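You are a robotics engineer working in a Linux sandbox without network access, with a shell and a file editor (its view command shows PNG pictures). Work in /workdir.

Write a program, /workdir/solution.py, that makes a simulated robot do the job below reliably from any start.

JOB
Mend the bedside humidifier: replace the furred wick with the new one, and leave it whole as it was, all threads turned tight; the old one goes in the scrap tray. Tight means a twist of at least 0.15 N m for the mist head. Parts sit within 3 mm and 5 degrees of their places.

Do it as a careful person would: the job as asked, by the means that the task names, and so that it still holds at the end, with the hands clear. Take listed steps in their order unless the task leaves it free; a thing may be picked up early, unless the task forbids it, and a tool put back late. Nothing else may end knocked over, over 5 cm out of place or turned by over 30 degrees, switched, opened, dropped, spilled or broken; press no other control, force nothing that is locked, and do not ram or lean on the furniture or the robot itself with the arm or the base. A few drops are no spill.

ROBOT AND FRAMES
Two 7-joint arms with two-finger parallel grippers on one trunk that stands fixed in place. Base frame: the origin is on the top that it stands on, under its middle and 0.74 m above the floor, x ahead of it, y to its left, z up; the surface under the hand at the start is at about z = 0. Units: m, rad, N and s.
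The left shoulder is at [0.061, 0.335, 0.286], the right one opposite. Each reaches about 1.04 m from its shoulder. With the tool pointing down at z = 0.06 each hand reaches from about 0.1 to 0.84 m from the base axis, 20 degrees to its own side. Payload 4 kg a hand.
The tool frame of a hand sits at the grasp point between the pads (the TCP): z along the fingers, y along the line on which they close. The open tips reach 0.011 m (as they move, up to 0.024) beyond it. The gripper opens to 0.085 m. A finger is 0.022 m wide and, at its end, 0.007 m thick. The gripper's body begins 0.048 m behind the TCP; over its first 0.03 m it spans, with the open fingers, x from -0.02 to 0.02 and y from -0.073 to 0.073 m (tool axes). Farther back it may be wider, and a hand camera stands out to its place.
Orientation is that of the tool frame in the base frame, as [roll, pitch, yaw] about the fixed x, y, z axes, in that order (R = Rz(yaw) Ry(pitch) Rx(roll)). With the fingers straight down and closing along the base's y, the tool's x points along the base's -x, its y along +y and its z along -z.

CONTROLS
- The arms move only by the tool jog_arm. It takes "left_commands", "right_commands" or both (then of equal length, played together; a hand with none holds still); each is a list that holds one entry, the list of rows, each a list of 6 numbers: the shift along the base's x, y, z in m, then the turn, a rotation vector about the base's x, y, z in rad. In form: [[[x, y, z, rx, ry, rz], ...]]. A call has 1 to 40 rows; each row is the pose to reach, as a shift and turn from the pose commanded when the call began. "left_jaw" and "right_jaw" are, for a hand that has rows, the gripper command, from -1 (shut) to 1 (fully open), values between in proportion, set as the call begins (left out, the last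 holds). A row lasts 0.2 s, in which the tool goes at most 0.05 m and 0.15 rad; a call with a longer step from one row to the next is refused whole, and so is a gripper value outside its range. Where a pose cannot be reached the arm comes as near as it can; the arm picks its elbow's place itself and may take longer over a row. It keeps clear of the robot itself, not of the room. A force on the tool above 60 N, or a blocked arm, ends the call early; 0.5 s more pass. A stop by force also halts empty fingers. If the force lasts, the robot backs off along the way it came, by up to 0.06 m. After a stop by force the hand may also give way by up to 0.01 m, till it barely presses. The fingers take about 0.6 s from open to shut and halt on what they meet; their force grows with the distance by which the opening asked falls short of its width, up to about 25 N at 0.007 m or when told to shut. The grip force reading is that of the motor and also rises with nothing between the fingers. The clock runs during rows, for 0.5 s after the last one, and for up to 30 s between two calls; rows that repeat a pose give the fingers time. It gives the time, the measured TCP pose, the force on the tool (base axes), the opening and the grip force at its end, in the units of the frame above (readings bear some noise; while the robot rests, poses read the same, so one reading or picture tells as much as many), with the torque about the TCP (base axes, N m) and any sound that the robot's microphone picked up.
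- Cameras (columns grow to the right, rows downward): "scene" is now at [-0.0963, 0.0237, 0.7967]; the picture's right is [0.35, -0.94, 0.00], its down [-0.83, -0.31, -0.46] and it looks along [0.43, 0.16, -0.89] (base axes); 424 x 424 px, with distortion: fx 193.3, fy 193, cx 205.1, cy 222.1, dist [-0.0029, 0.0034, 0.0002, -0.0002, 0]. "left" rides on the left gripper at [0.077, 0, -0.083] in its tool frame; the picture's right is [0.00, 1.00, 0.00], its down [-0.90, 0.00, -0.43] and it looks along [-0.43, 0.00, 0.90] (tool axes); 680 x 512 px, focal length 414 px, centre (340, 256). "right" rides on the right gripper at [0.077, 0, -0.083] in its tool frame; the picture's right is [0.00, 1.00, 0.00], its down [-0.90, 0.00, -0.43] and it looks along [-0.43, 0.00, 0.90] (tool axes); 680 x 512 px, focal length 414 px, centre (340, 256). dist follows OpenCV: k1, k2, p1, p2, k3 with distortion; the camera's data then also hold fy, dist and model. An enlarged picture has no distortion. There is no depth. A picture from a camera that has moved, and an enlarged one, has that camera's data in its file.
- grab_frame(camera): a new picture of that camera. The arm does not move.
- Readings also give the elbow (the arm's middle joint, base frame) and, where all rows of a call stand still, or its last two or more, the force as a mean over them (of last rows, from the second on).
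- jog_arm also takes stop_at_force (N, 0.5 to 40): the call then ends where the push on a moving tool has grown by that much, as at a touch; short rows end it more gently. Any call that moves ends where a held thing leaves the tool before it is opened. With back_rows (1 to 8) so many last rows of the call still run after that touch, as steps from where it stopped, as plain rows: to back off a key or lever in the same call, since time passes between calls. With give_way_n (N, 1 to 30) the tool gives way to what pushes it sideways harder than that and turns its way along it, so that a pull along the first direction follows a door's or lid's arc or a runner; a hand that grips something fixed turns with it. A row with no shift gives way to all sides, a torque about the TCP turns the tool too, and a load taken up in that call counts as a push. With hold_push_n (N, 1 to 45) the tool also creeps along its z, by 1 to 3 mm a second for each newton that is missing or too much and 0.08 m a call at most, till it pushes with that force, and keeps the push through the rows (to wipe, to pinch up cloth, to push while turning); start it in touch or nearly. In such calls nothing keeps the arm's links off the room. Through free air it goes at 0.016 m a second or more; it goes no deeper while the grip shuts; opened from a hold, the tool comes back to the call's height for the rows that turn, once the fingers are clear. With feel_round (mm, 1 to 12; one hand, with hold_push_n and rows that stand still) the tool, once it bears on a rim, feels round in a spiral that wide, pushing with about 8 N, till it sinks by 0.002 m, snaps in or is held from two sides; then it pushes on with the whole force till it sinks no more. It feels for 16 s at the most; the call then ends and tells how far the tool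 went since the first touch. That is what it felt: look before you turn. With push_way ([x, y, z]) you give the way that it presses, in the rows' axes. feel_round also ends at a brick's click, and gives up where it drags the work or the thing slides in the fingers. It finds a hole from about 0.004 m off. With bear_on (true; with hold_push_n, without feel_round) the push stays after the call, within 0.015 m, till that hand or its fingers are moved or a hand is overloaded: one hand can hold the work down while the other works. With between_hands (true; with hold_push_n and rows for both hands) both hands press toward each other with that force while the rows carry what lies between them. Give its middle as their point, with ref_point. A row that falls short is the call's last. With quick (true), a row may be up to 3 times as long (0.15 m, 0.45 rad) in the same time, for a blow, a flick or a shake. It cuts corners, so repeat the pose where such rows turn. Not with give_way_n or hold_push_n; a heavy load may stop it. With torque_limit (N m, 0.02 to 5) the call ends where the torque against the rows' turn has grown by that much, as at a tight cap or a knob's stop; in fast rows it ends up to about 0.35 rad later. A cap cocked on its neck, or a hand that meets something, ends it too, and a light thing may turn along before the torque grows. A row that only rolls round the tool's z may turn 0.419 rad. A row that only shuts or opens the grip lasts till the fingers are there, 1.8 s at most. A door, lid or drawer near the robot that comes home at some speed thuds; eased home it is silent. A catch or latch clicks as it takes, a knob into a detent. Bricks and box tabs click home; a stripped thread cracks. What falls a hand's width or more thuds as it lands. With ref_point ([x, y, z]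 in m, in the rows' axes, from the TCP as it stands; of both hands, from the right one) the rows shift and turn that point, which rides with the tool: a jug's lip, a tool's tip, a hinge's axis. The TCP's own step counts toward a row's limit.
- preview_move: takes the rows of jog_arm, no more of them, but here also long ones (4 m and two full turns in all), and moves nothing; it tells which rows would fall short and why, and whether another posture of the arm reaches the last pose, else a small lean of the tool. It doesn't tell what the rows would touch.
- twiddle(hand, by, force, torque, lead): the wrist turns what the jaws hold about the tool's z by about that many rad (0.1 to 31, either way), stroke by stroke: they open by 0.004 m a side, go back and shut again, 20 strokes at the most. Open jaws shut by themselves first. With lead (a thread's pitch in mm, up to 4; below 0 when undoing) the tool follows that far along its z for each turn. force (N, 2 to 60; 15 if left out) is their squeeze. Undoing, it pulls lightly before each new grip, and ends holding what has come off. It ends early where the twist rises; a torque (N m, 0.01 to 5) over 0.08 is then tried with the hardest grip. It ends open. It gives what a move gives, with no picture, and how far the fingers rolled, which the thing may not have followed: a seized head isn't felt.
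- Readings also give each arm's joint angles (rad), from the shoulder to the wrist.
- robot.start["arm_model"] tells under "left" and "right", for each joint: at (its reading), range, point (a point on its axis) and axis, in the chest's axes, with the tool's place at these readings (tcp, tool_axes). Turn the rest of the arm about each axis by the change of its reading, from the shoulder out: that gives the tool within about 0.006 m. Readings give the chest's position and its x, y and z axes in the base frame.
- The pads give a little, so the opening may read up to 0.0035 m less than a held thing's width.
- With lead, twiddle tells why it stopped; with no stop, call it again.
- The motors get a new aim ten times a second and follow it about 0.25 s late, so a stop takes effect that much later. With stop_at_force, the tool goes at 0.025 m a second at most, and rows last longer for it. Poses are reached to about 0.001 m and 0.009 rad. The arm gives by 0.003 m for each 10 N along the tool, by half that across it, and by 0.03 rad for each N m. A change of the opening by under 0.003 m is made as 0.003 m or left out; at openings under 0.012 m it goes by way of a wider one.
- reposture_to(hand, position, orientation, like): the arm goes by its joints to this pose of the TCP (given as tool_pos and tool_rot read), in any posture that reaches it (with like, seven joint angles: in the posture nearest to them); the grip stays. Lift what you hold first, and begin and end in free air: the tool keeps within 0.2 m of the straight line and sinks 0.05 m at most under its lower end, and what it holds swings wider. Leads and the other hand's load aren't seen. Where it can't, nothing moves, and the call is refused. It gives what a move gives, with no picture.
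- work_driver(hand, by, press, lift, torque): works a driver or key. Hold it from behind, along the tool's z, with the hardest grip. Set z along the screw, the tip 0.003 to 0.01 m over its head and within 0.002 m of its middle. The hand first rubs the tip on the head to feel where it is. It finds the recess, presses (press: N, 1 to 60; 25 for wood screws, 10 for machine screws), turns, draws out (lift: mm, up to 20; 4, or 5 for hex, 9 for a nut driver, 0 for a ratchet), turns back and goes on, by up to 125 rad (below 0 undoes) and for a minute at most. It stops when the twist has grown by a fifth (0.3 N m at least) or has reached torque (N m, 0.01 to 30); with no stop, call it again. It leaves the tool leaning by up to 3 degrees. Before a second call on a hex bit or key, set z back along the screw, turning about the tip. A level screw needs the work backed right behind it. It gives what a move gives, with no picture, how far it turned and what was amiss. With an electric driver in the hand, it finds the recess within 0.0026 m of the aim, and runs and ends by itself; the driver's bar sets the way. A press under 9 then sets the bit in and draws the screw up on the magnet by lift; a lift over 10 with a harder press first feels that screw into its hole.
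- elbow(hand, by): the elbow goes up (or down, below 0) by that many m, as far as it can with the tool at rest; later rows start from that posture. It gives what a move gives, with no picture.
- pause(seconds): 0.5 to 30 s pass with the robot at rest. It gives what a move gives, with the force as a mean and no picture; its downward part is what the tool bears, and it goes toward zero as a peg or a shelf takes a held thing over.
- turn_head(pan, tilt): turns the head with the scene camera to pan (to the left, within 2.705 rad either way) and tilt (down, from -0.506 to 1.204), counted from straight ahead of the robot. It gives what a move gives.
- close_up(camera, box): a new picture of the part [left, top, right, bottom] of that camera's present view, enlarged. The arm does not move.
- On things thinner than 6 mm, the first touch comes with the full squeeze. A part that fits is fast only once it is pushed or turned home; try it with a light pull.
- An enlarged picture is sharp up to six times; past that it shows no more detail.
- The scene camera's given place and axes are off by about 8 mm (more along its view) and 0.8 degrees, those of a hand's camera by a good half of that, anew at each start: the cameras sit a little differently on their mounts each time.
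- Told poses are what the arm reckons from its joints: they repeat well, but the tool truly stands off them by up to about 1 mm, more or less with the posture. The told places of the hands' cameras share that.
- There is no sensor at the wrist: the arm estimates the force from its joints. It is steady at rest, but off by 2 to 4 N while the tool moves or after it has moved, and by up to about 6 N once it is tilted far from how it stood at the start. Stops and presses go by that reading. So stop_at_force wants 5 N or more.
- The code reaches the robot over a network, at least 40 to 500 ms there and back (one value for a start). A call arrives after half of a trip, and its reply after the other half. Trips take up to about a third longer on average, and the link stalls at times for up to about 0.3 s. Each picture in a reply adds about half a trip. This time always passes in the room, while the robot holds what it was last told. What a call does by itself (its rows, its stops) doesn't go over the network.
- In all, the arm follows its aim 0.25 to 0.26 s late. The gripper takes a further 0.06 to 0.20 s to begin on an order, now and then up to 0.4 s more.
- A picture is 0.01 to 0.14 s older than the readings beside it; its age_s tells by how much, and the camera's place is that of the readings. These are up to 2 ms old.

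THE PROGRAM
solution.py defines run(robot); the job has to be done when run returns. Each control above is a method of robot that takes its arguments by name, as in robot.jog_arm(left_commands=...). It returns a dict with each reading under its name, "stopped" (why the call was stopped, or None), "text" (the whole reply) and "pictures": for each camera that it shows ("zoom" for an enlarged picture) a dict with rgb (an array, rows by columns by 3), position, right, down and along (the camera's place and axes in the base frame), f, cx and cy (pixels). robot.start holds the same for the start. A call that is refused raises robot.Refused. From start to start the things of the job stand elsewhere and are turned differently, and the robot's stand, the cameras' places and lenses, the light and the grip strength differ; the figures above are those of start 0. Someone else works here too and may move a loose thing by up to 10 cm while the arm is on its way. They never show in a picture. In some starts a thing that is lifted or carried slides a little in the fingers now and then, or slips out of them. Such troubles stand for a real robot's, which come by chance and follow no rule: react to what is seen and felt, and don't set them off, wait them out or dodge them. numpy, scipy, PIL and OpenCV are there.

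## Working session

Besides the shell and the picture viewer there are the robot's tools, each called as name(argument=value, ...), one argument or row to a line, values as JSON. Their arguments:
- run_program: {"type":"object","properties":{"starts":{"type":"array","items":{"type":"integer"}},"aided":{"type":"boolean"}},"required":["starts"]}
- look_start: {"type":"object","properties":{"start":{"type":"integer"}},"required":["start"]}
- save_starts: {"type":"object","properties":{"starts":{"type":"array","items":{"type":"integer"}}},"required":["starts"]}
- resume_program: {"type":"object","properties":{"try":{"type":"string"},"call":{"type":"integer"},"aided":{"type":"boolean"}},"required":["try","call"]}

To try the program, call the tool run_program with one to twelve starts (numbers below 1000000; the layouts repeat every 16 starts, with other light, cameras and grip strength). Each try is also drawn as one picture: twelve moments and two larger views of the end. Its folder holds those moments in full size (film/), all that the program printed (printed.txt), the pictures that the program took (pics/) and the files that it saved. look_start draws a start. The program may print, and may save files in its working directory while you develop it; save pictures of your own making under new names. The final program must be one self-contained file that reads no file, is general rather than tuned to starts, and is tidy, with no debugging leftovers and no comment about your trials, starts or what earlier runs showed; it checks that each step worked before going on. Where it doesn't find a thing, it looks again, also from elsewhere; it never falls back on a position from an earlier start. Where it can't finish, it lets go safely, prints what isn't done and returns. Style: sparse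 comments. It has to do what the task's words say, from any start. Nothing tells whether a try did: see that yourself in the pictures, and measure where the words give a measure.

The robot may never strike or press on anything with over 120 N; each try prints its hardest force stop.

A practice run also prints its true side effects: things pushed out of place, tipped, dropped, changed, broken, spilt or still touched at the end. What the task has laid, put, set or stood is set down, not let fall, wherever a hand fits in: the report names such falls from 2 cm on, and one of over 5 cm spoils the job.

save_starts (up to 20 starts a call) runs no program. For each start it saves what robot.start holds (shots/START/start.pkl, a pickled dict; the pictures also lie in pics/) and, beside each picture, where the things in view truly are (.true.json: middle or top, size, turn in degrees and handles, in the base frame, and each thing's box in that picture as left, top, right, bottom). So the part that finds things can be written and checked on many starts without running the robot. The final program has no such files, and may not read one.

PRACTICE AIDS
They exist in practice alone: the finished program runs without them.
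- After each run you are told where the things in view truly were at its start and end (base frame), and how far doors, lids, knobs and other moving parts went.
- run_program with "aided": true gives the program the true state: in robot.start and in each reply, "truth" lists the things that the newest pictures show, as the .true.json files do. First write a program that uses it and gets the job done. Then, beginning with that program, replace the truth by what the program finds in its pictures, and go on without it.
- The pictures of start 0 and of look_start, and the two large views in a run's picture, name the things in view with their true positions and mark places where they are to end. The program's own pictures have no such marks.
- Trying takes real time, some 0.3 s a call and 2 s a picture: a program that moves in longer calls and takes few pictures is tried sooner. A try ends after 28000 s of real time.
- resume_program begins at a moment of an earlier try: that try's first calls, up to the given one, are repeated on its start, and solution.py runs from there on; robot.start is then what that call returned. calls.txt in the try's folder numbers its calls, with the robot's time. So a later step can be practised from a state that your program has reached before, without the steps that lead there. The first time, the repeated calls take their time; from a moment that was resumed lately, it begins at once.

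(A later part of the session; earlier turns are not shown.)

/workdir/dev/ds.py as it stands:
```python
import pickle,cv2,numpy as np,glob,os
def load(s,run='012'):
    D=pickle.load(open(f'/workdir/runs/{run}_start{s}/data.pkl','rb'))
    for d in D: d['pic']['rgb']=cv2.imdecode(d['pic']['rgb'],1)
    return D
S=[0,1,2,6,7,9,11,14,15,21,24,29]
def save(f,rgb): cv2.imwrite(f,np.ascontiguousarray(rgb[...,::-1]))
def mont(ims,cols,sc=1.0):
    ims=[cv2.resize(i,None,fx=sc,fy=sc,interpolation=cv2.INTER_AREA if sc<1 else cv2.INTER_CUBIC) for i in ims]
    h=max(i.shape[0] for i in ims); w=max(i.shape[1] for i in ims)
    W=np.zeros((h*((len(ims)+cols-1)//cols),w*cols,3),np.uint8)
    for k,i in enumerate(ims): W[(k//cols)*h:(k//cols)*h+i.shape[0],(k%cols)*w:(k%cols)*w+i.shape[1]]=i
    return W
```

View /workdir/v/a.png

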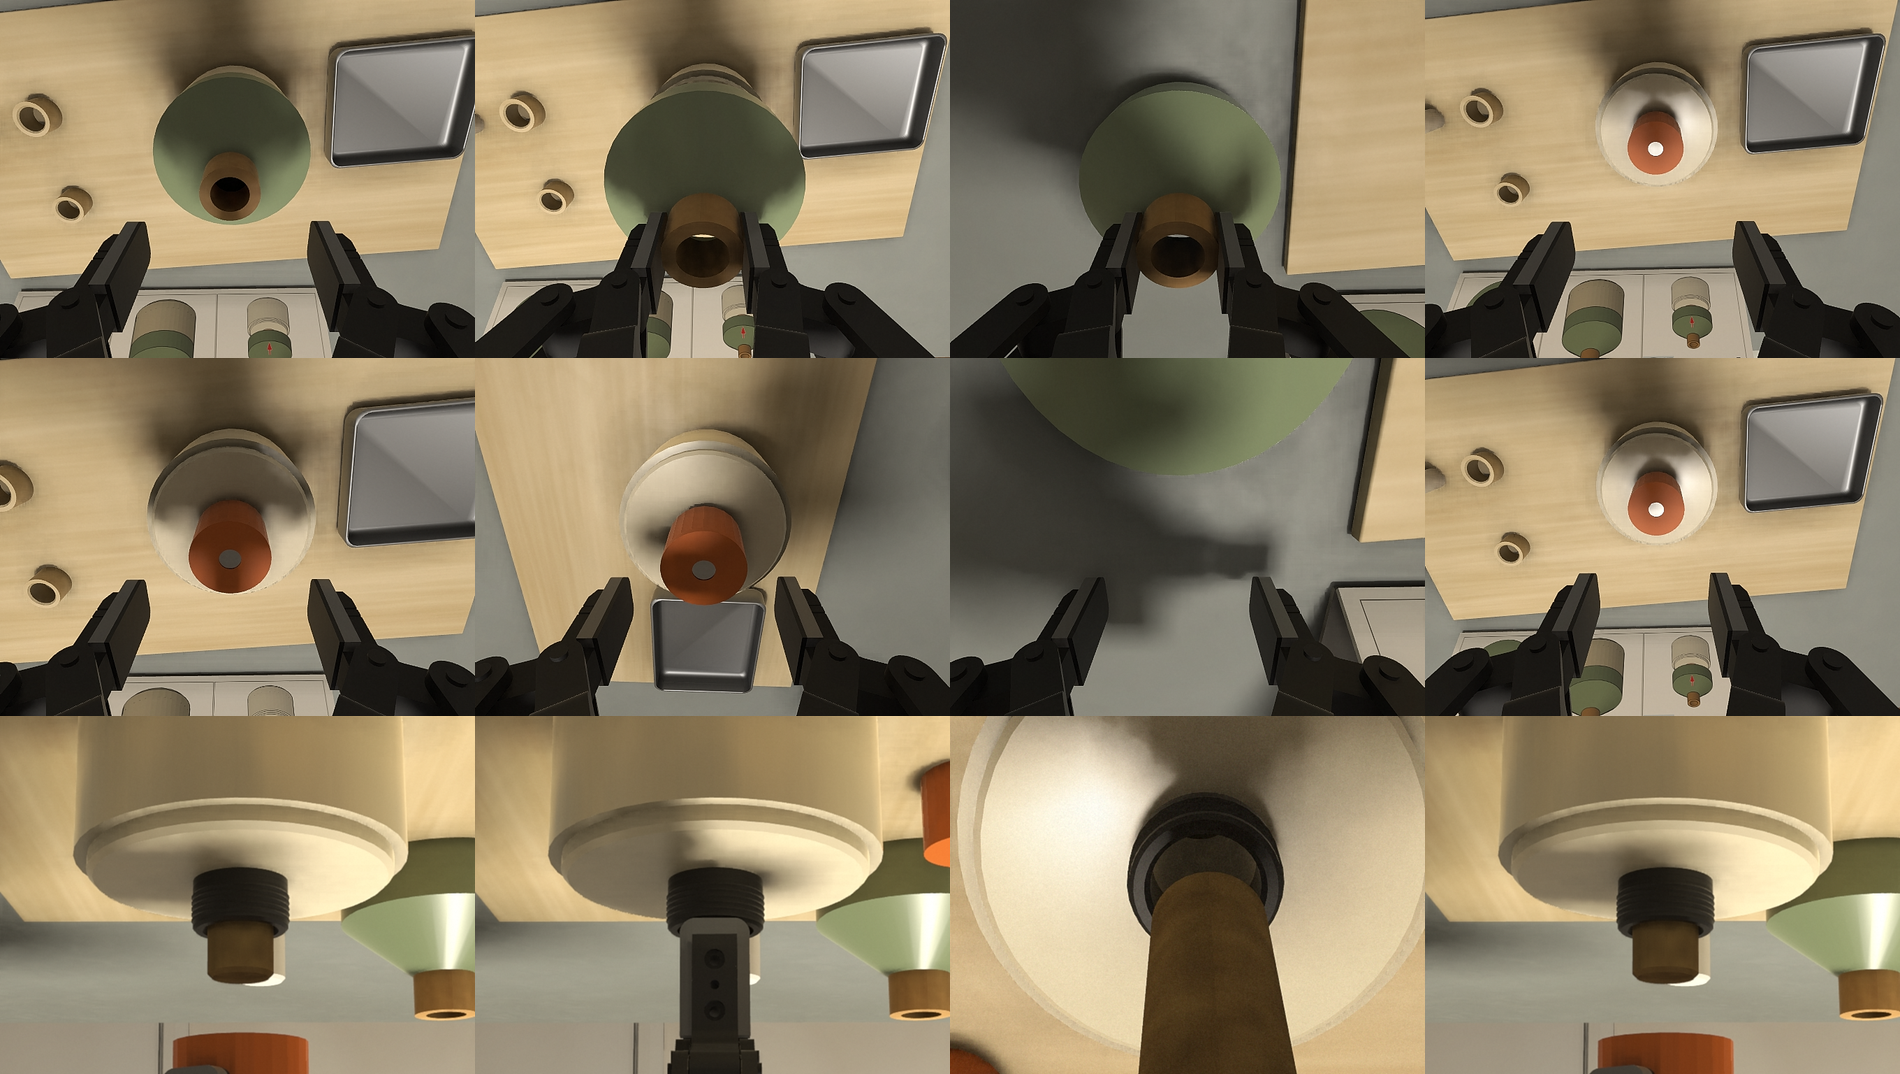

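View /workdir/v/b.png

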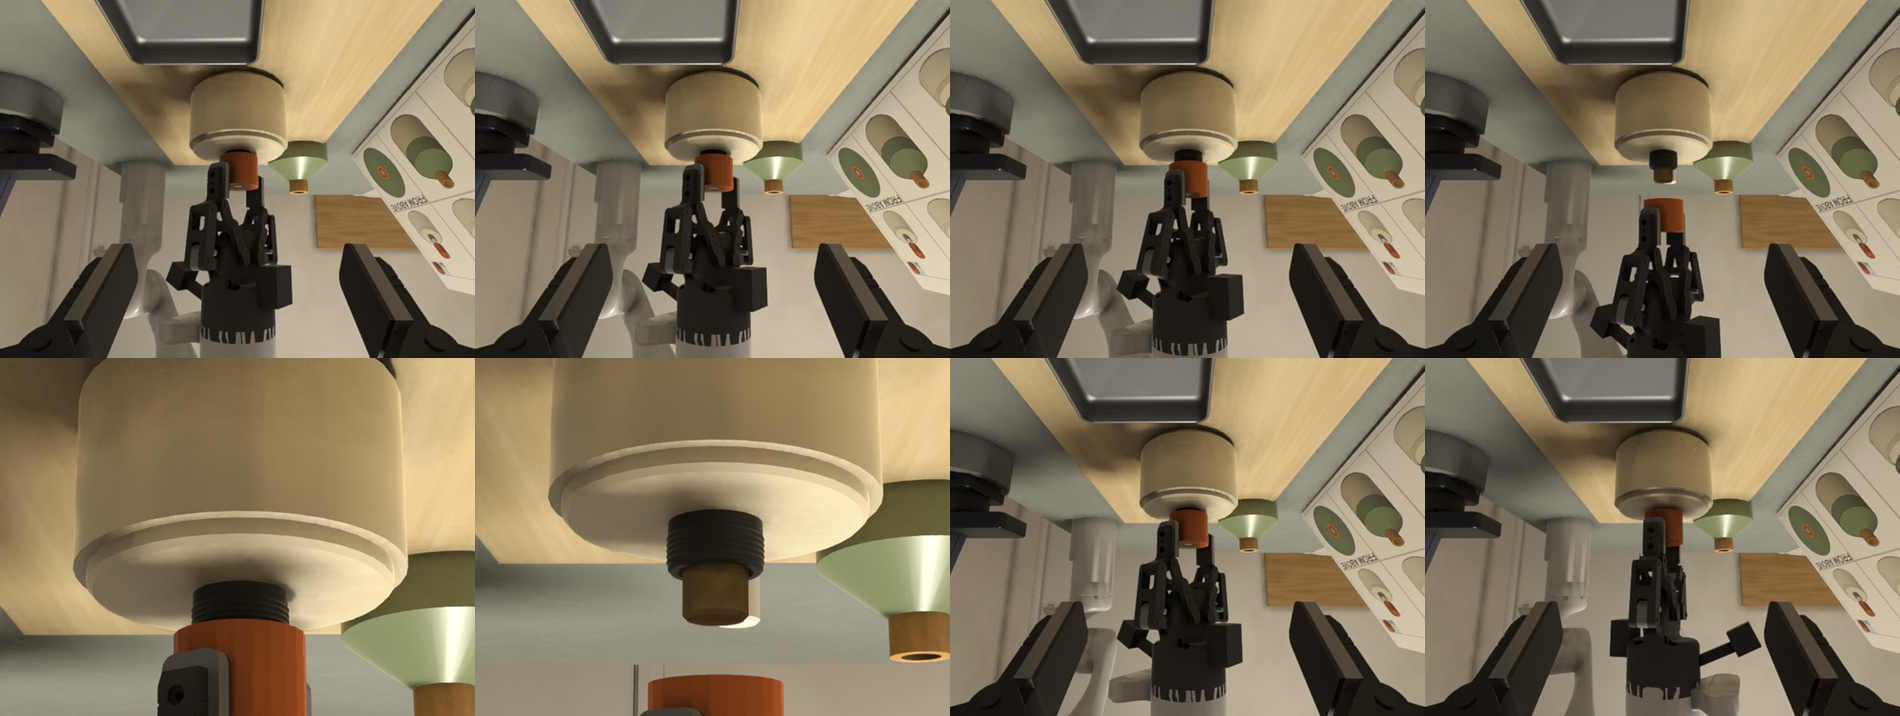

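```bash
mkdir -p /workdir/src; cd /workdir; cat > src/a_head.py <<'E'
"""Replace the humidifier's wick: hood off, mist head off, old wick to the tray, new wick in, and back together."""
import re

import cv2
import numpy as np
from scipy.optimize import least_squares
from scipy.spatial.transform import Rotation

UP = np.array([0.0, 0.0, 1.0])
BOARD_TOP = 0.010
TRAY_FLOOR = 0.004


class Trouble(Exception):
    """A step did not work and may be tried again."""


def unit(v):
    return v / np.maximum(np.linalg.norm(v, axis=-1, keepdims=True), 1e-9)


def wrap(angle):
    return (angle + np.pi) % (2 * np.pi) - np.pi


def heading(angle):
    return np.array([np.cos(angle), np.sin(angle), 0.0])


def tilt_of(axis):
    return float(np.arccos(np.clip(axis[2], -1, 1)))


def grid(*axes):
    return np.stack(np.meshgrid(*axes, indexing="ij"), -1).reshape(-1, len(axes))

E
cat > src/b_shapes.py <<'E'

# Shapes. A pose is six numbers: a position, then the axis of a round thing or the heading of a flat one.

class Round:
    """A solid of revolution, given by its profile (r, z) and the circles that show as edges."""

    def __init__(self, profile, rings, colour=None, painted=None):
        self.profile = np.array(profile, float)
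        self.r, self.z = self.profile.T
        self.size = float(np.hypot(self.r, self.z - (self.z[0] + self.z[-1]) / 2).max())
        self.colour = colour
        rim = []
        for r, z in rings:
            count = int(np.clip(r / 0.0012, 18, 40))
            rim += [(r, z, a, 2 * np.pi * r / count) for a in np.linspace(0, 2 * np.pi, count, endpoint=False)]
        r, z, a, length = np.array(rim).T
        self.rim = np.c_[r * np.cos(a), r * np.sin(a), z]
        self.rim_way = np.c_[-np.sin(a), np.cos(a), 0 * a] * length[:, None]
        sides = []
        for low, high in zip(self.profile, self.profile[1:]):
            count = int((high[1] - low[1]) / 0.005)
            sides += [(*(low + (high - low) * (i + 0.5) / count), *((high - low) / count), side)
                      for i in range(count) for side in (-1, 1)]
        self.sides = np.array(sides)
        if colour:
            a, z = grid(np.arange(6) * np.pi / 3, np.linspace(*(painted or (self.z[0], self.z[-1])), 9)[1::2]).T
            r = 0.75 * self.radius(z)
            self.core = np.c_[r * np.cos(a + 40 * z), r * np.sin(a + 40 * z), z]

    def radius(self, z):
        return np.interp(z, self.z, self.r, left=0.0, right=0.0)

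    @staticmethod
    def axes(poses, toward):
        axis = poses[:, 3:]
        first = unit(toward - (toward * axis).sum(-1, keepdims=True) * axis)
        return np.stack([first, np.cross(axis, first), axis], 1)

    def outline(self, poses, eye):
        """Edge points, their tangents scaled by the length they stand for, and which of them the eye can see."""
        axes = self.axes(poses, eye - poses[:, :3])
        eyes = np.einsum("nij,nj->ni", axes, eye - poses[:, :3])
        r, z, dr, dz, side = self.sides.T
        cos = (r + dr / dz * (eyes[:, 2:] - z)) / np.maximum(eyes[:, :1], 1e-6)
        shows = np.abs(cos) < 0.98
        cos = np.clip(cos, -1, 1)
        sin = side * np.sqrt(1 - cos ** 2)
        each = np.ones((len(poses), 1, 1))
        points = np.concatenate([self.rim * each, np.stack([r * cos, r * sin, z + 0 * cos], -1)], 1)
        ways = np.concatenate([self.rim_way * each, np.stack([dr * cos, dr * sin, dz + 0 * cos], -1)], 1)
        shows = np.concatenate([np.ones((len(poses), len(self.rim)), bool), shows], 1)
        rays = unit(eyes[:, None] - points)
        for step in (0.002, 0.005, 0.011, 0.02, 0.032, 0.046, 0.064):
            if step < 1.5 * self.size:
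                probe = points + step * rays
                shows &= np.hypot(probe[..., 0], probe[..., 1]) > self.radius(probe[..., 2]) - 2e-4
        return poses[:, None, :3] + points @ axes, ways @ axes, shows

    def inside(self, poses):
        return poses[:, None, :3] + self.core @ self.axes(poses, np.array([0.8, 0.47, 0.37]))

    def hulls(self, pose):
        """Convex point clouds, one for each stretch of the profile."""
        a = np.arange(16) * np.pi / 8
        axes = self.axes(pose[None], np.array([0.8, 0.47, 0.37]))[0]
        rings = [pose[:3] + np.c_[r * np.cos(a), r * np.sin(a), z + 0 * a] @ axes for r, z in self.profile]
        return [np.r_[low, high] for low, high in zip(rings, rings[1:])]

    def distance(self, pose, points):
        offset = points - pose[:3]
        z = offset @ pose[3:]
        r = np.linalg.norm(offset - z[..., None] * pose[3:], axis=-1)
        gap = np.full(r.shape, np.inf)
        corners = np.r_[[[0, self.z[0]]], self.profile, [[0, self.z[-1]]]]
        for (r0, z0), (dr, dz) in zip(corners, np.diff(corners, axis=0)):
            t = np.clip(((r - r0) * dr + (z - z0) * dz) / (dr * dr + dz * dz + 1e-12), 0, 1)
            gap = np.minimum(gap, np.hypot(r - r0 - t * dr, z - z0 - t * dz))
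        return np.where(r < self.radius(z), -gap, gap)

    def depth(self, axis):
        """How far the lowest point lies under the position."""
        up = np.asarray(axis)[..., 2:]
        return (self.r * np.sqrt(np.maximum(1 - up ** 2, 0)) - self.z * up).max(-1)


class Flat:
    """A thing that stays level, given by closed edge loops and by boxes (middle, half size) that it fills."""
    colour = None

    def __init__(self, loops, boxes, step):
        points, ways = [], []
        for loop in map(np.array, loops):
            for start, way in zip(loop, np.roll(loop, -1, 0) - loop):
                count = max(int(np.linalg.norm(way) / step), 1)
                points += [start + way * (0.06 + 0.88 * (i + 0.5) / count) for i in range(count)]
                ways += [way / count] * count
        self.points, self.ways = np.array(points), np.array(ways)
        self.size = float(np.linalg.norm(self.points, axis=1).max())
        self.boxes = np.array(boxes, float)

    @staticmethod
    def axes(poses):
        ahead = poses[:, 3:]
        return np.stack([ahead, np.cross(UP, ahead), UP + 0 * ahead], 1)

    def outline(self, poses, eye):
        axes = self.axes(poses)
        return poses[:, None, :3] + self.points @ axes, self.ways @ axes, np.ones((len(poses), len(self.points)), bool)

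    def hulls(self, pose):
        corners = grid((-1, 1), (-1, 1), (-1, 1))
        return [pose[:3] + (box[:3] + corners * box[3:]) @ self.axes(pose[None])[0] for box in self.boxes]

    def distance(self, pose, points):
        local = (points - pose[:3]) @ self.axes(pose[None])[0].T
        out = np.abs(local[..., None, :] - self.boxes[:, :3]) - self.boxes[:, 3:]
        return (np.linalg.norm(np.maximum(out, 0), axis=-1) + np.minimum(out.max(-1), 0)).min(-1)


def rectangle(x, y, z):
    return [(x, y, z), (-x, y, z), (-x, -y, z), (x, -y, z)]

E
cat > src/c_view.py <<'E'

class View:
    """One picture with its camera, its edge fields and a map of what stands in front."""

    def __init__(self, camera, picture, mount):
        self.camera = camera
        self.told = np.array([picture["right"], picture["down"], picture["along"]]), np.array(picture["position"])
        self.f, self.middle = picture["f"], np.array([picture["cx"], picture["cy"]]) - 0.5
        self.mount(mount)
        image = cv2.GaussianBlur(np.asarray(picture["rgb"], np.float32), (0, 0), 0.9)
        self.log = np.log(image + 6)
        self.front = np.full(image.shape[:2], np.inf, np.float32)
        level = cv2.GaussianBlur(image, (0, 0), 3) + 20
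        mix = np.array([[0.33, 0.34, 0.33], [1.3, -1.3, 0], [0.5, 0.5, -1]], np.float32)
        self.gx, self.gy = (cv2.transform(cv2.Scharr(image, -1, dx, 1 - dx, scale=1 / 32) / level, mix) for dx in (1, 0))
        xx, yy, xy = ((a * b).sum(-1) for a, b in ((self.gx, self.gx), (self.gy, self.gy), (self.gx, self.gy)))
        self.faint = max(3 * float(np.median(np.sqrt(xx + yy))), 0.02)
        self.grain = np.dstack([xx - yy, 2 * xy]) / (xx + yy + self.faint ** 2)[..., None]
        self.fields = {}

    def mount(self, error):
        """Correct the told camera by a shift and a turn in its own axes."""
        axes, eye = self.told
        self.eye = eye + error[:3] @ axes
        self.axes = Rotation.from_rotvec(error[3:]).as_matrix() @ axes

    def project(self, points):
        local = (points - self.eye) @ self.axes.T
        depth = np.maximum(local[..., 2], 1e-3)
        return self.middle + self.f * local[..., :2] / depth[..., None], depth

    def trace(self, points, ways):
        """Pixels, depths, unit tangents in the picture, and the tangents' foreshortened lengths in metres."""
        pixels, depth = self.project(points)
        along = self.project(points + 0.1 * ways)[0] - pixels
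        length = np.linalg.norm(along, axis=-1) + 1e-9
        return pixels, depth, along / length[..., None], 10 * length * depth / self.f

    def on_level(self, pixels, z):
        rays = np.c_[(np.atleast_2d(pixels) - self.middle) / self.f, np.ones(len(np.atleast_2d(pixels)))] @ self.axes
        return self.eye + rays * ((z - self.eye[2]) / np.minimum(rays[:, 2], -1e-3))[:, None]

    def cover(self, hulls):
        for hull in hulls:
            pixels, depth = self.project(hull)
            if depth.min() > 0.01:
                mask = np.zeros(self.front.shape, np.uint8)
                cv2.fillConvexPoly(mask, cv2.convexHull(np.clip(pixels, -9999, 9999).astype(np.int32)), 1)
                self.front[(mask > 0) & (self.front > depth.mean())] = depth.mean()

    def sample(self, image, pixels):
        limit = np.array(image.shape[1::-1]) - 1
        index = np.clip(pixels + 0.5, 0, limit).astype(np.int32)
        return image[index[..., 1], index[..., 0]]

    def sees(self, pixels, depth):
        framed = ((pixels > 2) & (pixels < np.array(self.front.shape[::-1]) - 3)).all(-1)
        return framed & (self.sample(self.front, pixels) > depth)

    def field(self, spread):
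        """Edge directions, smeared over so many pixels."""
        spread = round(max(spread, 0.5) * 2) / 2
        if spread not in self.fields:
            field = cv2.GaussianBlur(self.grain, (0, 0), spread) * np.hypot(1, spread / 1.7)
            self.fields[spread] = field / np.maximum(np.linalg.norm(field, axis=-1, keepdims=True), 1)
        return self.fields[spread]


def support(shape, poses, views, spread):
    """How well edges follow the outline at each pose (0 to 1), and the share of it that is in sight."""
    found, seen, whole = np.zeros((3, len(poses)))
    for view in views:
        field = view.field(spread * view.f / np.median(view.project(poses[:, :3])[1]))
        for i in range(0, len(poses), 1000):
            points, ways, shows = shape.outline(poses[i:i + 1000], view.eye)
            pixels, depth, way, length = view.trace(points, ways)
            grain = view.sample(field, pixels)
            match = grain[..., 0] * (way[..., 1] ** 2 - way[..., 0] ** 2) - 2 * grain[..., 1] * way[..., 0] * way[..., 1]
            weight = length * shows * view.sees(pixels, depth)
            found[i:i + 1000] += (match * weight).sum(1)
            seen[i:i + 1000] += weight.sum(1)
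            whole[i:i + 1000] += (length * shows).sum(1)
    return found / np.maximum(seen, 0.35 * whole + 1e-9), seen / (whole + 1e-9)


def moved(pose, change):
    change = np.asarray(change)
    axis = Rotation.from_rotvec(change[..., 3:]).apply(np.array(pose[..., 3:]))
    return np.concatenate([pose[..., :3] + change[..., :3], axis], -1)


def match_edges(shape, pose, view, reach):
    """For the outline's points, the best edge within reach along their normals."""
    points, ways, shows = (item[0] for item in shape.outline(pose[None], view.eye))
    pixels, depth, way, length = view.trace(points, ways)
    keep = shows & view.sees(pixels, depth)
    if keep.sum() < 4:
        return None
    points, pixels, depth, way, length = (item[keep] for item in (points, pixels, depth, way, length))
    normal = way[:, ::-1] * [1, -1]
    span = max(reach * view.f / np.median(depth), 1.5)
    steps = np.arange(-int(2 * span) - 1, int(2 * span) + 2) / 2
    slope = 0
    for aside in (-1.5, 0, 1.5):
        where = (pixels[:, None] + aside * way[:, None] + steps[:, None] * normal[:, None]).astype(np.float32)
        gx, gy = (cv2.remap(g, where, None, cv2.INTER_LINEAR) for g in (view.gx, view.gy))
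        slope = slope + (gx * normal[:, :1, None] + gy * normal[:, 1:, None]) / 3
    slope = np.linalg.norm(slope, axis=-1)
    before, here, after = slope[:, :-2], slope[:, 1:-1], slope[:, 2:]
    merit = (here >= before) * (here > after) * here / (here + 2 * view.faint) * np.exp(-(steps[1:-1] / span) ** 2)
    best = np.arange(len(points)), merit.argmax(1)
    before, here, after = before[best], here[best], after[best]
    shift = steps[1:-1][best[1]] + np.clip(0.25 * (after - before) / np.maximum(2 * here - before - after, 1e-9), -0.3, 0.3)
    weight = (merit[best] > 0) * here ** 2 / (here ** 2 + view.faint ** 2) * np.minimum(length / 0.004, 1)
    return points - pose[:3], pixels + shift[:, None] * normal, normal, depth / view.f, np.sqrt(weight)


def adjust(things, views, reaches, mounts=None, loose=()):
    """Fit things (shape, pose, freedoms) and the mounts of the loose cameras (name: doubts) to the edges."""
    sizes = [len(freedoms) for _, _, freedoms in things] + [6] * len(loose)

    def apply(x):
        parts = np.split(x, np.cumsum(sizes)[:-1])
        for name, part in zip(loose, parts[len(things):]):
            mounts[name] = part * loose[name]
        for view in views:
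            if view.camera in loose:
                view.mount(mounts[view.camera])
        return [part @ freedoms for part, (_, _, freedoms) in zip(parts, things)]

    def misses(x):
        changes = apply(x)
        out = [x * 0.7]
        for i, view, turn, (arms, goals, normals, scale, weight) in matches:
            spin = Rotation.from_rotvec(changes[i][3:]).as_matrix() @ turn.T
            pixels = view.project(things[i][1][:3] + changes[i][:3] + arms @ spin.T)[0]
            miss = ((pixels - goals) * normals).sum(1) * scale / (0.3 * reach)
            out.append(weight * np.sign(miss) * np.sqrt(np.log1p(miss ** 2)) * 0.0004 / min(0.3 * reach, 0.0004))
        return np.concatenate(out)

    x = np.concatenate([np.zeros(sum(sizes[:len(things)]))] + [mounts[name] / loose[name] for name in loose])
    for reach in reaches:
        matches = [(i, view, Rotation.from_rotvec(change[3:]).as_matrix(), found)
                   for i, ((shape, pose, _), change) in enumerate(zip(things, apply(x))) for view in views
                   for found in [match_edges(shape, moved(pose, change), view, reach)] if found]
        x = least_squares(misses, x, max_nfev=8).x
    return [moved(pose, change) for (_, pose, _), change in zip(things, apply(x))]

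E
cat > src/d_models.py <<'E'

HOOD_PROFILE = [(0.056, -0.041), (0.056, -0.015), (0.017, 0.019), (0.017, 0.041)]
HOOD_RINGS = HOOD_PROFILE + [(0.011, 0.041)]
HOOD = Round(HOOD_PROFILE, HOOD_RINGS, "green", (-0.041, 0.012))
BOARD = Flat([rectangle(0.28, 0.15, BOARD_TOP)], [(0, 0, 0.005, 0.28, 0.15, 0.005)], 0.025)
E
cat > dev/t1.py <<'E'
import sys,time; sys.path.insert(0,'dev')
from ds import *
exec(''.join(open(f'src/{n}.py').read() for n in ['a_head','b_shapes','c_view','d_models']))
np.set_printoptions(precision=2,suppress=True,linewidth=170)
def draw(im,view,shape,pose,col=(0,0,255),z=1):
    P,W,ok=[i[0] for i in shape.outline(pose[None],view.eye)]
    px,d=view.project(P); ok=ok&view.sees(px,d)
    for p in px[ok]: cv2.circle(im,tuple(np.int32(((p+.5)*z-.5)*16).tolist()),16,col,-1,cv2.LINE_AA,4)
    return im
if __name__=='__main__':
  ims=[]
  for s in S:
    D=load(s); T=D[2]['truth']; t0=time.time()
    mounts={'scene':np.zeros(6),'hand':np.zeros(6)}
    V=[View('hand',d['pic'],mounts['hand']) for d in D[3:9]]
    hood=np.r_[T['humidifier hood']['centre'],UP]
    xy=np.diag([.02,.02,0,0,0,0])[:2]
    out=adjust([(HOOD,hood,xy)],V,(0.012,0.008,0.004,0.002,0.0012,0.0012),mounts,{'hand':np.r_[[.004]*3,[.008]*3]})
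    print(s,(out[0]-hood)[:3]*1000,mounts['hand']*1000,support(HOOD,out[0][None],V,0.0005),round(time.time()-t0,1))
    if s in(0,14):
      for i in (0,3,4): ims.append(draw(D[3+i]['pic']['rgb'].copy(),V[i],HOOD,out[0]))
  save('v/a.png',mont(ims,3,0.9))
E
python3 dev/t1.py
```

```text
0 [-0.56 -0.01  0.  ] [-1.6   6.57 -1.42 -5.03 -7.4  12.79] (array([0.93]), array([1.])) 0.7
1 [-0.31 -0.76  0.  ] [-5.19  2.3   6.24 -0.78 -3.22 -1.05] (array([0.84]), array([1.])) 0.5
2 [ 0.27 -1.04  0.  ] [-4.75  3.71  1.25  8.09 -2.37  2.99] (array([0.92]), array([1.])) 0.4
6 [-0.35 -0.09  0.  ] [-6.31  0.69  0.14 -8.92  4.04 -5.52] (array([0.9]), array([1.])) 0.4
7 [0.2  1.12 0.  ] [ -3.12  -0.02   3.31 -14.55  -4.62   2.11] (array([0.9]), array([1.])) 0.5
9 [-0.66 -0.6   0.  ] [  0.81   0.63   8.89 -13.37   0.79   0.81] (array([0.83]), array([1.])) 0.5
11 [-0.41 -0.69  0.  ] [ 2.33 -1.79  1.12  2.16 -0.71 -8.94] (array([0.89]), array([1.])) 0.4
14 [-0.08  0.59  0.  ] [-3.43  4.44 -2.96 -2.76 -6.14  4.51] (array([0.87]), array([1.])) 0.7
15 [-0.77  0.6   0.  ] [ 0.77 -2.23  1.06  0.47  1.56 -0.26] (array([0.86]), array([1.])) 0.4
21 [0.63 0.62 0.  ] [-0.87 -0.24 -4.95 -4.29 -7.97  3.5 ] (array([0.88]), array([1.])) 0.4
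24 [ 0.9  -0.37  0.  ] [-1.05  3.06  0.38  1.35  5.28  5.28] (array([0.8]), array([1.])) 0.4
29 [-1.1   0.65  0.  ] [-5.82  1.84  3.08  1.03  7.44  8.02] (array([0.89]), array([1.])) 0.4
```

View /workdir/v/a.png

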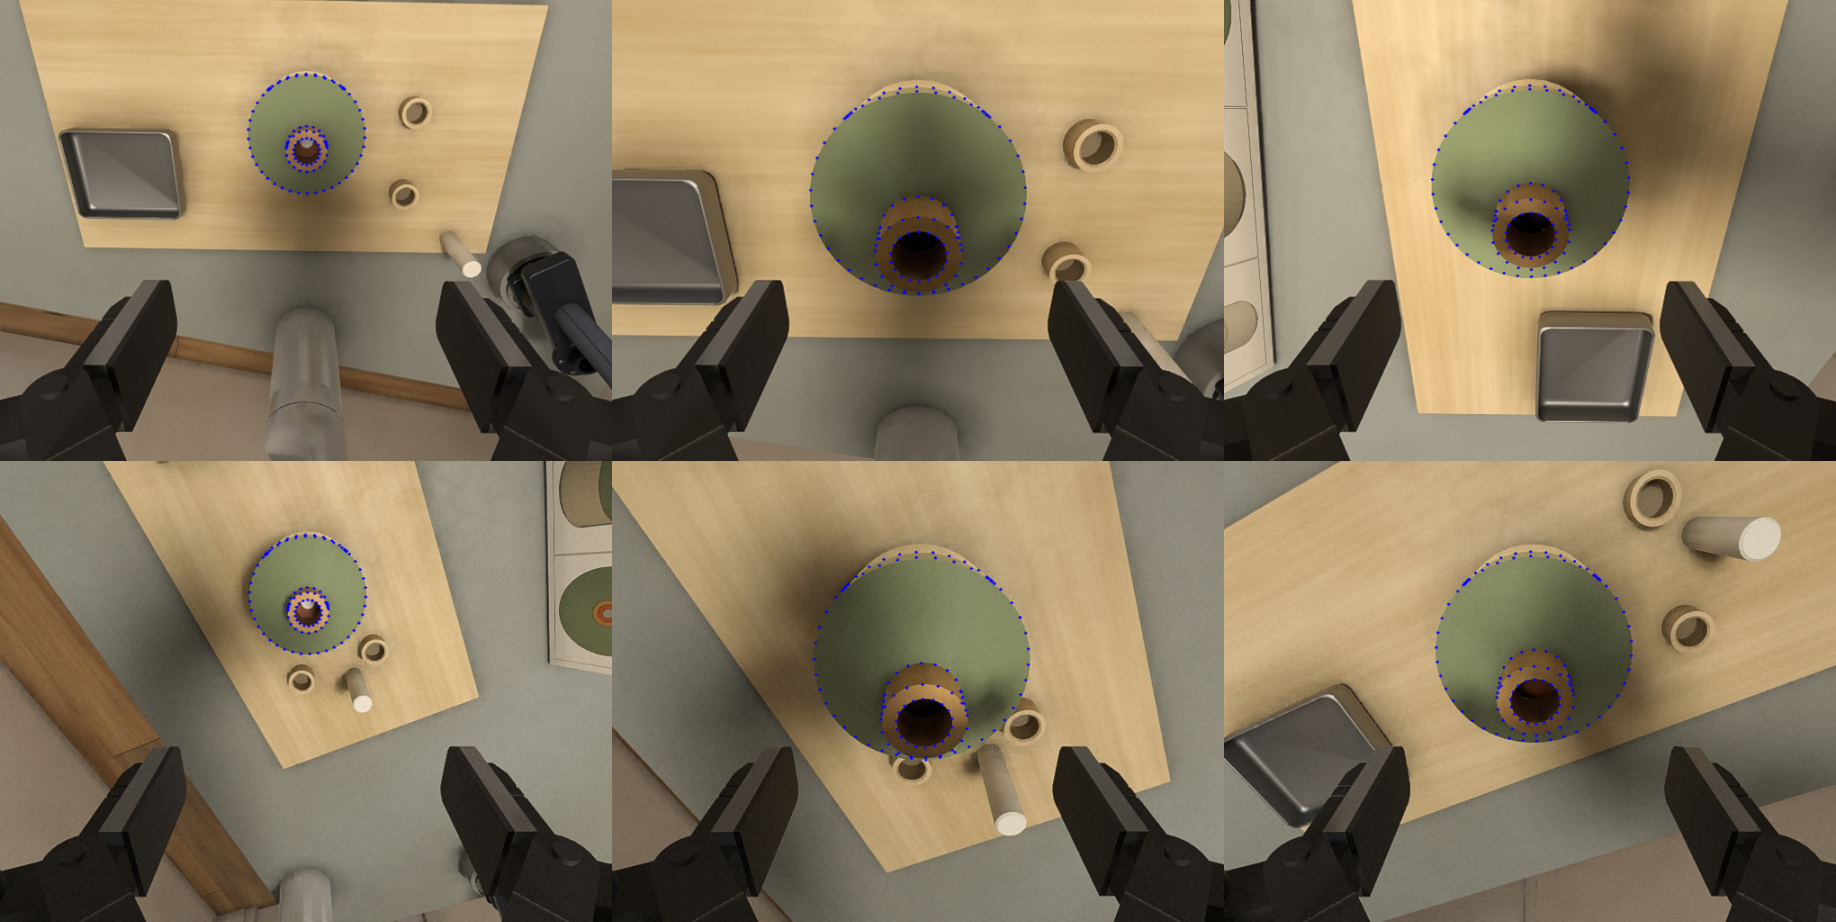

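```bash
cd /workdir; cat > dev/t2.py <<'E'
exec(open('dev/t1.py').read().split("if __name__")[0])
import pickle
def flatpose(t,turn=0): return np.r_[t['centre'][:2],0,heading(np.radians(t['yaw'])+turn)]
XY=np.diag([.02,.02,0,0,0,0])[:2]; XYT=np.diag([.02,.02,0,0,0,.05])[[0,1,5]]
DOUBT={'hand':np.r_[[.004]*3,[.008]*3],'scene':np.r_[.008,.008,.012,[.014]*3]}
if __name__=='__main__':
  C={}
  for s in S:
    D=load(s); T=D[2]['truth']; t0=time.time()
    mounts={'scene':np.zeros(6),'hand':np.zeros(6)}
    V=[View('hand',d['pic'],mounts['hand']) for d in D[3:9]]
    hood=np.r_[T['humidifier hood']['centre'],UP]; board=flatpose(T['humidifier parts board'])
    out=adjust([(HOOD,hood,XY),(BOARD,board,XYT)],V,(0.012,0.008,0.004,0.002,0.0012,0.0012),mounts,{'hand':DOUBT['hand']})
    Vs=[View('scene',D[2]['pic'],mounts['scene'])]
    o2=adjust([(HOOD,out[0],XY*.01),(BOARD,out[1],XYT*.01)],Vs,(0.03,0.02,0.012,0.008,0.004,0.003,0.002),mounts,{'scene':DOUBT['scene']})
    print(s,(out[0]-hood)[:2]*1000,(out[1]-board)[:2]*1000,mounts['hand']*1000,mounts['scene']*1000,support(BOARD,out[1][None],V,0.0005)[0],support(BOARD,out[1][None],Vs,0.0005)[0],support(HOOD,out[0][None],Vs,0.0005)[0],round(time.time()-t0,1))
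    C[s]=dict(mounts=mounts,hood=out[0],board=out[1])
  pickle.dump(C,open('dev/cal.pkl','wb'))
E
python3 dev/t2.py
```

```text
0 [-0.66 -0.16] [-1.   0.1] [-1.33  6.4  -4.03 -1.48 -6.15 10.65] [ 2.24  9.27  1.53  3.03  1.6  13.07] [0.89] [0.96] [0.91] 1.2
1 [-0.31 -0.77] [-0.02 -0.84] [-5.22  2.09  4.96  1.32 -3.36  0.7 ] [  3.08  -0.13   0.24 -17.65 -10.16 -10.17] [0.87] [0.99] [0.92] 0.8
2 [ 0.17 -1.08] [ 0.11 -0.52] [-4.81  3.61 -0.86 10.6  -2.64  2.39] [-11.23   0.05 -18.24   8.21   8.38  11.36] [0.9] [0.99] [0.9] 0.6
6 [-0.23 -0.18] [1.19 1.11] [-6.49  0.33 -2.17 -5.51  3.19 -5.79] [ 2.56 -1.4  -1.13 -9.16 -2.77 -8.47] [0.78] [0.83] [0.86] 0.6
7 [0.02 0.97] [0.88 0.36] [ -3.15  -0.35   1.25 -11.29  -5.18   3.1 ] [ -5.43  -0.91 -19.31 -12.55   2.14   3.85] [0.88] [1.] [0.91] 0.6
9 [-0.56 -0.74] [-0.52 -1.44] [ 1.09  0.17  6.74 -9.5   2.09 -3.84] [ -0.27  -7.49 -24.46 -14.49   6.6  -12.25] [0.85] [0.9] [0.88] 0.6
11 [-0.37 -0.74] [-0.62 -0.45] [ 2.34 -2.32 -0.58  5.92 -0.89 -8.04] [ -0.15   1.38  -8.92  -4.28   6.67 -14.91] [0.92] [1.] [0.95] 0.6
14 [-0.19  0.42] [-0.33 -0.15] [-3.28  3.9  -5.96  2.15 -5.34  0.04] [  7.52  -4.68  -3.68 -11.56  11.56  11.74] [0.88] [0.97] [0.86] 0.7
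15 [-0.76  0.56] [0.03 0.41] [ 0.63 -2.61 -0.37  3.2   0.73  2.1 ] [-12.72  -0.45   3.22   2.1   -0.07  -1.46] [0.81] [0.93] [0.83] 0.7
21 [0.75 0.5 ] [1.08 0.65] [-0.98 -0.43 -7.17 -1.7  -8.55  0.47] [ -4.09  -3.01 -10.85  -3.83  10.95  -2.39] [0.88] [0.98] [0.92] 0.7
24 [ 0.78 -0.41] [1.02 0.21] [-0.99  2.99 -1.25  3.36  5.48  4.83] [-1.97  9.11 -8.21 -6.03 14.27 -3.99] [0.8] [1.] [0.93] 0.6
29 [-1.05  0.57] [-1.33  0.2 ] [-5.62  1.34  1.17  4.7   8.68  2.9 ] [-0.87  2.52  4.08  1.09 -5.97 -6.73] [0.89] [1.] [0.94] 0.7
```

```bash
cd /workdir; cat > dev/t3.py <<'E'
exec(open('dev/t2.py').read().split("if __name__")[0])
C=pickle.load(open('dev/cal.pkl','rb'))
def ringfit(profile,ring,items,reach=(0.003,0.002,0.0015)):
    ring=np.array(ring,float)
    for rc in reach:
        A=[];b=[]
        sh=Round(profile,[tuple(ring)]); sh.sides=sh.sides[:0]
        for pose,v in items:
            m=match_edges(sh,pose,v,rc)
            if not m: continue
            arms,goals,n,sc,w=m
            rad=unit(arms-(arms@pose[3:])[:,None]*pose[3:])
            f=lambda P:((v.project(pose[:3]+P)[0]-goals)*n).sum(1)*sc
            r0=f(arms); w=w/np.sqrt(1+(r0/(0.3*rc))**2)
            A.append(np.c_[f(arms+1e-4*rad)-r0,f(arms+1e-4*pose[3:])-r0]/1e-4*w[:,None]); b.append(-r0*w)
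        A=np.concatenate(A);b=np.concatenate(b); d=np.linalg.lstsq(A,b,rcond=None)[0]
        if rc==reach[-1]: print('  ring',(ring+d)*1000,'n',len(b),'rms',np.std(A@d-b)*1000)
        on=np.all(np.isclose(np.array(profile),ring),1)
        ring=ring+d; profile=[tuple(ring) if o else p for p,o in zip(profile,on)]
    return ring
if __name__=='__main__':
  items=[]
  for s in S:
    D=load(s); c=C[s]
    for d in D[3:]:
        v=View('hand',d['pic'],c['mounts']['hand']); items.append((c['hood'],v))
    items.append((c['hood'],View('scene',D[2]['pic'],c['mounts']['scene'])))
  prof=[(0.056,-0.109)]+HOOD_PROFILE
  for r in HOOD_RINGS+[(0.056,-0.109),(0.056,-0.106)]: ringfit(prof,r,items)
  # board edges
  for z in (0.01,):
   for k,nm in enumerate(['+y','-x','-y','+x']):
    res=[]
    for (_,v),s in zip(items,np.repeat(S,10)):
        b=C[s]['board']; m=match_edges(BOARD,b,v,0.003)
        if not m: continue
        arms,goals,n,sc,w=m; loc=(v.on_level(goals,z)-b[:3])@Flat.axes(b[None])[0].T; l0=arms@Flat.axes(b[None])[0].T
        sel=[l0[:,1]>.149,l0[:,0]<-.279,l0[:,1]<-.149,l0[:,0]>.279][k]&(w>.8)
        res+=[(v.camera=='scene',x) for x in loc[sel,[1,0,1,0][k]]]
    res=np.array(res); print(nm,np.median(res[res[:,0]==0,1])*1000,np.median(res[res[:,0]==1,1])*1000)
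E
python3 dev/t3.py
```

```text
Traceback (most recent call last):
  File "/workdir/dev/t3.py", line 1, in <module>
    exec(open('dev/t2.py').read().split("if __name__")[0])
    ~~~~^^^^^^^^^^^^^^^^^^^^^^^^^^^^^^^^^^^^^^^^^^^^^^^^^^
  File "<string>", line 1
    exec(open('dev/t1.py').read().split("
                                        ^
SyntaxError: unterminated string literal (detected at line 1)
```

```bash
cd /workdir; cat > dev/base.py <<'E'
import sys,time,glob,pickle; sys.path.insert(0,'/workdir/dev')
from ds import *
from ds import load as dload
for _f in sorted(glob.glob('/workdir/src/[a-y]_*.py')): exec(compile(open(_f).read(),_f,'exec'))
np.set_printoptions(precision=2,suppress=True,linewidth=170)
def draw(im,view,shape,pose,col=(0,0,255),z=1):
    P,W,ok=[i[0] for i in shape.outline(pose[None],view.eye)]
    px,d=view.project(P); ok=ok&view.sees(px,d)
    for p in px[ok]: cv2.circle(im,tuple(np.int32(((p+.5)*z-.5)*16).tolist()),16,col,-1,cv2.LINE_AA,4)
    return im
def flatpose(t,turn=0,z=0): return np.r_[t['centre'][:2],z,heading(np.radians(t['yaw'])+turn)]
XY=np.diag([.02,.02,0,0,0,0])[:2]; XYT=np.diag([.02,.02,0,0,0,.05])[[0,1,5]]
DOUBT={'hand':np.r_[[.004]*3,[.008]*3],'scene':np.r_[.008,.008,.012,[.014]*3]}
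E
sed -i '1d' dev/t3.py; sed -i '1i from base import *' dev/t3.py; sed -i '1,5d' dev/t2.py; sed -i '1i from base import *' dev/t2.py; python3 dev/t3.py
```

```text
  ring [ 55.97 -40.3 ] n 1379 rms 0.2569538729632317
  ring [ 56.1  -11.35] n 3965 rms 0.20467333005437405
  ring [17.06 19.46] n 880 rms 0.1910045629198132
  ring [17.15 41.02] n 1685 rms 0.1735574814488527
  ring [10.69 41.26] n 1705 rms 0.20146066935068385
  ring [  55.82 -107.08] n 1391 rms 0.2800857267089038
  ring [  55.83 -106.01] n 1339 rms 0.2764831347425509
+y 149.87996690679984 149.72079728990036
-x -279.9863412750045 -280.0133504358861
-y -149.9160410433361 -150.28381116314577
+x 279.97303127104914 279.9888058183456
```

```bash
cd /workdir; cat > src/d_models.py <<'E'

def part(profile, marks=(), colour=None, painted=None):
    return Round(profile, list(profile) + list(marks), colour, painted)


def lifted(points, by):
    return [(r, z + by) for r, z in points]


HOOD_PROFILE = [(0.056, -0.041), (0.056, -0.011), (0.017, 0.019), (0.017, 0.041)]
HEAD_PROFILE = [(0.022, -0.017), (0.022, 0.017)]
WICK_PROFILE = [(0.011, -0.0425), (0.011, 0.0425)]
HOOD = part(HOOD_PROFILE, [(0.0107, 0.041)], "green", (-0.041, 0.012))
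HEAD = part(HEAD_PROFILE, [(0.006, 0.017)], "red")
OLD_WICK = part(WICK_PROFILE, colour="brown")
NEW_WICK = part(WICK_PROFILE, colour="white")
SOCKET = part([(0.018, 0.0), (0.018, 0.022)], [(0.012, 0.022)])
BOARD = Flat([rectangle(0.28, 0.15, BOARD_TOP)], [(0, 0, 0.005, 0.28, 0.15, 0.005)], 0.025)
TRAY = Flat([rectangle(0.0635, 0.0535, 0.025)], [(0, 0, 0.002, 0.065, 0.055, 0.002)], 0.008)
LEAFLET = Flat([[(0.21, -0.0965, 0), (-0.21, -0.0965, 0), (-0.21, 0, 0.265), (0.21, 0, 0.265)]], [(0, 0, 0.13, 0.21, 0.05, 0.13)], 0.025)
E
python3 dev/t2.py | cut -c1-150; python3 dev/t3.py; cat > dev/t4.py <<'E'
from base import *
C=pickle.load(open('dev/cal.pkl','rb')); ims=[]
for s in (0,7,14):
    D=load(s); c=C[s]
    for i in (1,9,11,7):
        d=D[i]; T=D[-1]['truth']; cam='scene' if i<3 else 'hand'
        v=View(cam,d['pic'],c['mounts'][cam]); z=3 if i<3 else 2
        im=cv2.resize(d['pic']['rgb'],None,fx=z,fy=z,interpolation=cv2.INTER_CUBIC)
        draw(im,v,TRAY,flatpose(T['scrap tray'],0,0.01),z=z); draw(im,v,LEAFLET,flatpose(T['humidifier leaflet']),z=z)
        draw(im,v,NEW_WICK,np.r_[T['new wick']['centre'],UP],z=z)
        cen={1:'humidifier leaflet',9:'scrap tray',11:'new wick',7:'new wick'}[i]
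        p=(v.project(np.array(T[cen]['centre']))[0]*z).astype(int); p=np.clip(p,230,np.array(im.shape[1::-1])-230)
        ims.append(im[p[1]-230:p[1]+230,p[0]-230:p[0]+230])
save('v/a.png',mont(ims,4))
E
python3 dev/t4.py
```

```text
0 [-0.65 -0.16] [-1.01  0.09] [-1.38  6.39 -3.97 -1.43 -6.48 11.28] [ 2.22  6.96  0.68  5.26  1.58 13.6 ] [0.89] [0.96] [0.93] 0.8
1 [-0.35 -0.76] [-0.03 -0.77] [-5.35  2.06  5.17  1.37 -3.92  1.37] [  3.29  -0.7    0.1  -17.25  -9.89  -9.45] [0.87] [0.99] [0.93] 0.8
2 [ 0.24 -1.13] [ 0.1  -0.54] [-4.82  3.62 -0.87 10.67 -2.72  2.47] [-10.39  -1.06 -18.64   9.09   9.25  11.33] [0.9] [0.99] [0.92] 0.7
6 [-0.22 -0.18] [1.2 1.2] [-6.4   0.33 -2.1  -5.38  3.74 -7.06] [ 1.79 -2.34 -1.28 -8.38 -3.52 -9.6 ] [0.78] [0.83] [0.9] 0.6
7 [0.06 0.94] [0.86 0.36] [ -3.14  -0.31   1.23 -11.26  -5.06   2.49] [ -5.35  -1.8  -19.53 -11.81   2.23   3.35] [0.88] [1.] [0.94] 0.6
9 [-0.58 -0.77] [-0.52 -1.43] [ 1.07  0.16  6.82 -9.48  2.05 -3.84] [  0.04  -7.93 -24.57 -14.24   6.93 -12.17] [0.85] [0.9] [0.9] 0.7
11 [-0.37 -0.73] [-0.62 -0.46] [ 2.31 -2.3  -0.49  5.95 -0.97 -8.08] [ -0.32   1.03  -9.04  -4.16   6.45 -14.68] [0.92] [1.] [0.96] 0.6
14 [-0.2   0.38] [-0.29 -0.12] [-3.33  3.95 -5.9   2.02 -5.55  0.59] [  7.59  -5.71  -4.16 -10.94  11.48  12.46] [0.88] [0.97] [0.88] 0.7
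15 [-0.78  0.63] [-0.1   0.28] [ 0.6  -2.64 -0.18  3.47  0.75  1.35] [-12.86  -1.53   2.71   3.53  -0.19  -2.38] [0.81] [0.93] [0.87] 0.6
21 [0.8  0.56] [1.08 0.48] [-0.9  -0.39 -7.27 -1.57 -8.   -0.51] [ -4.82  -3.89 -10.87  -3.25  10.01  -3.24] [0.89] [0.98] [0.93] 0.6
24 [ 0.84 -0.39] [0.98 0.16] [-0.96  2.97 -1.27  3.53  5.64  4.15] [-2.35  8.63 -8.32 -5.69 13.84 -4.75] [0.8] [1.] [0.95] 0.6
29 [-1.07  0.56] [-1.36  0.3 ] [-5.74  1.4   1.28  4.55  8.14  4.12] [-0.17  2.19  3.96  1.25 -5.08 -5.52] [0.89] [1.] [0.96] 0.6Traceback (most recent call last):
  File "/workdir/dev/t3.py", line 29, in <module>
    for r in HOOD_RINGS+[(0.056,-0.109),(0.056,-0.106)]: ringfit(prof,r,items)
             ^^^^^^^^^^
NameError: name 'HOOD_RINGS' is not defined
```

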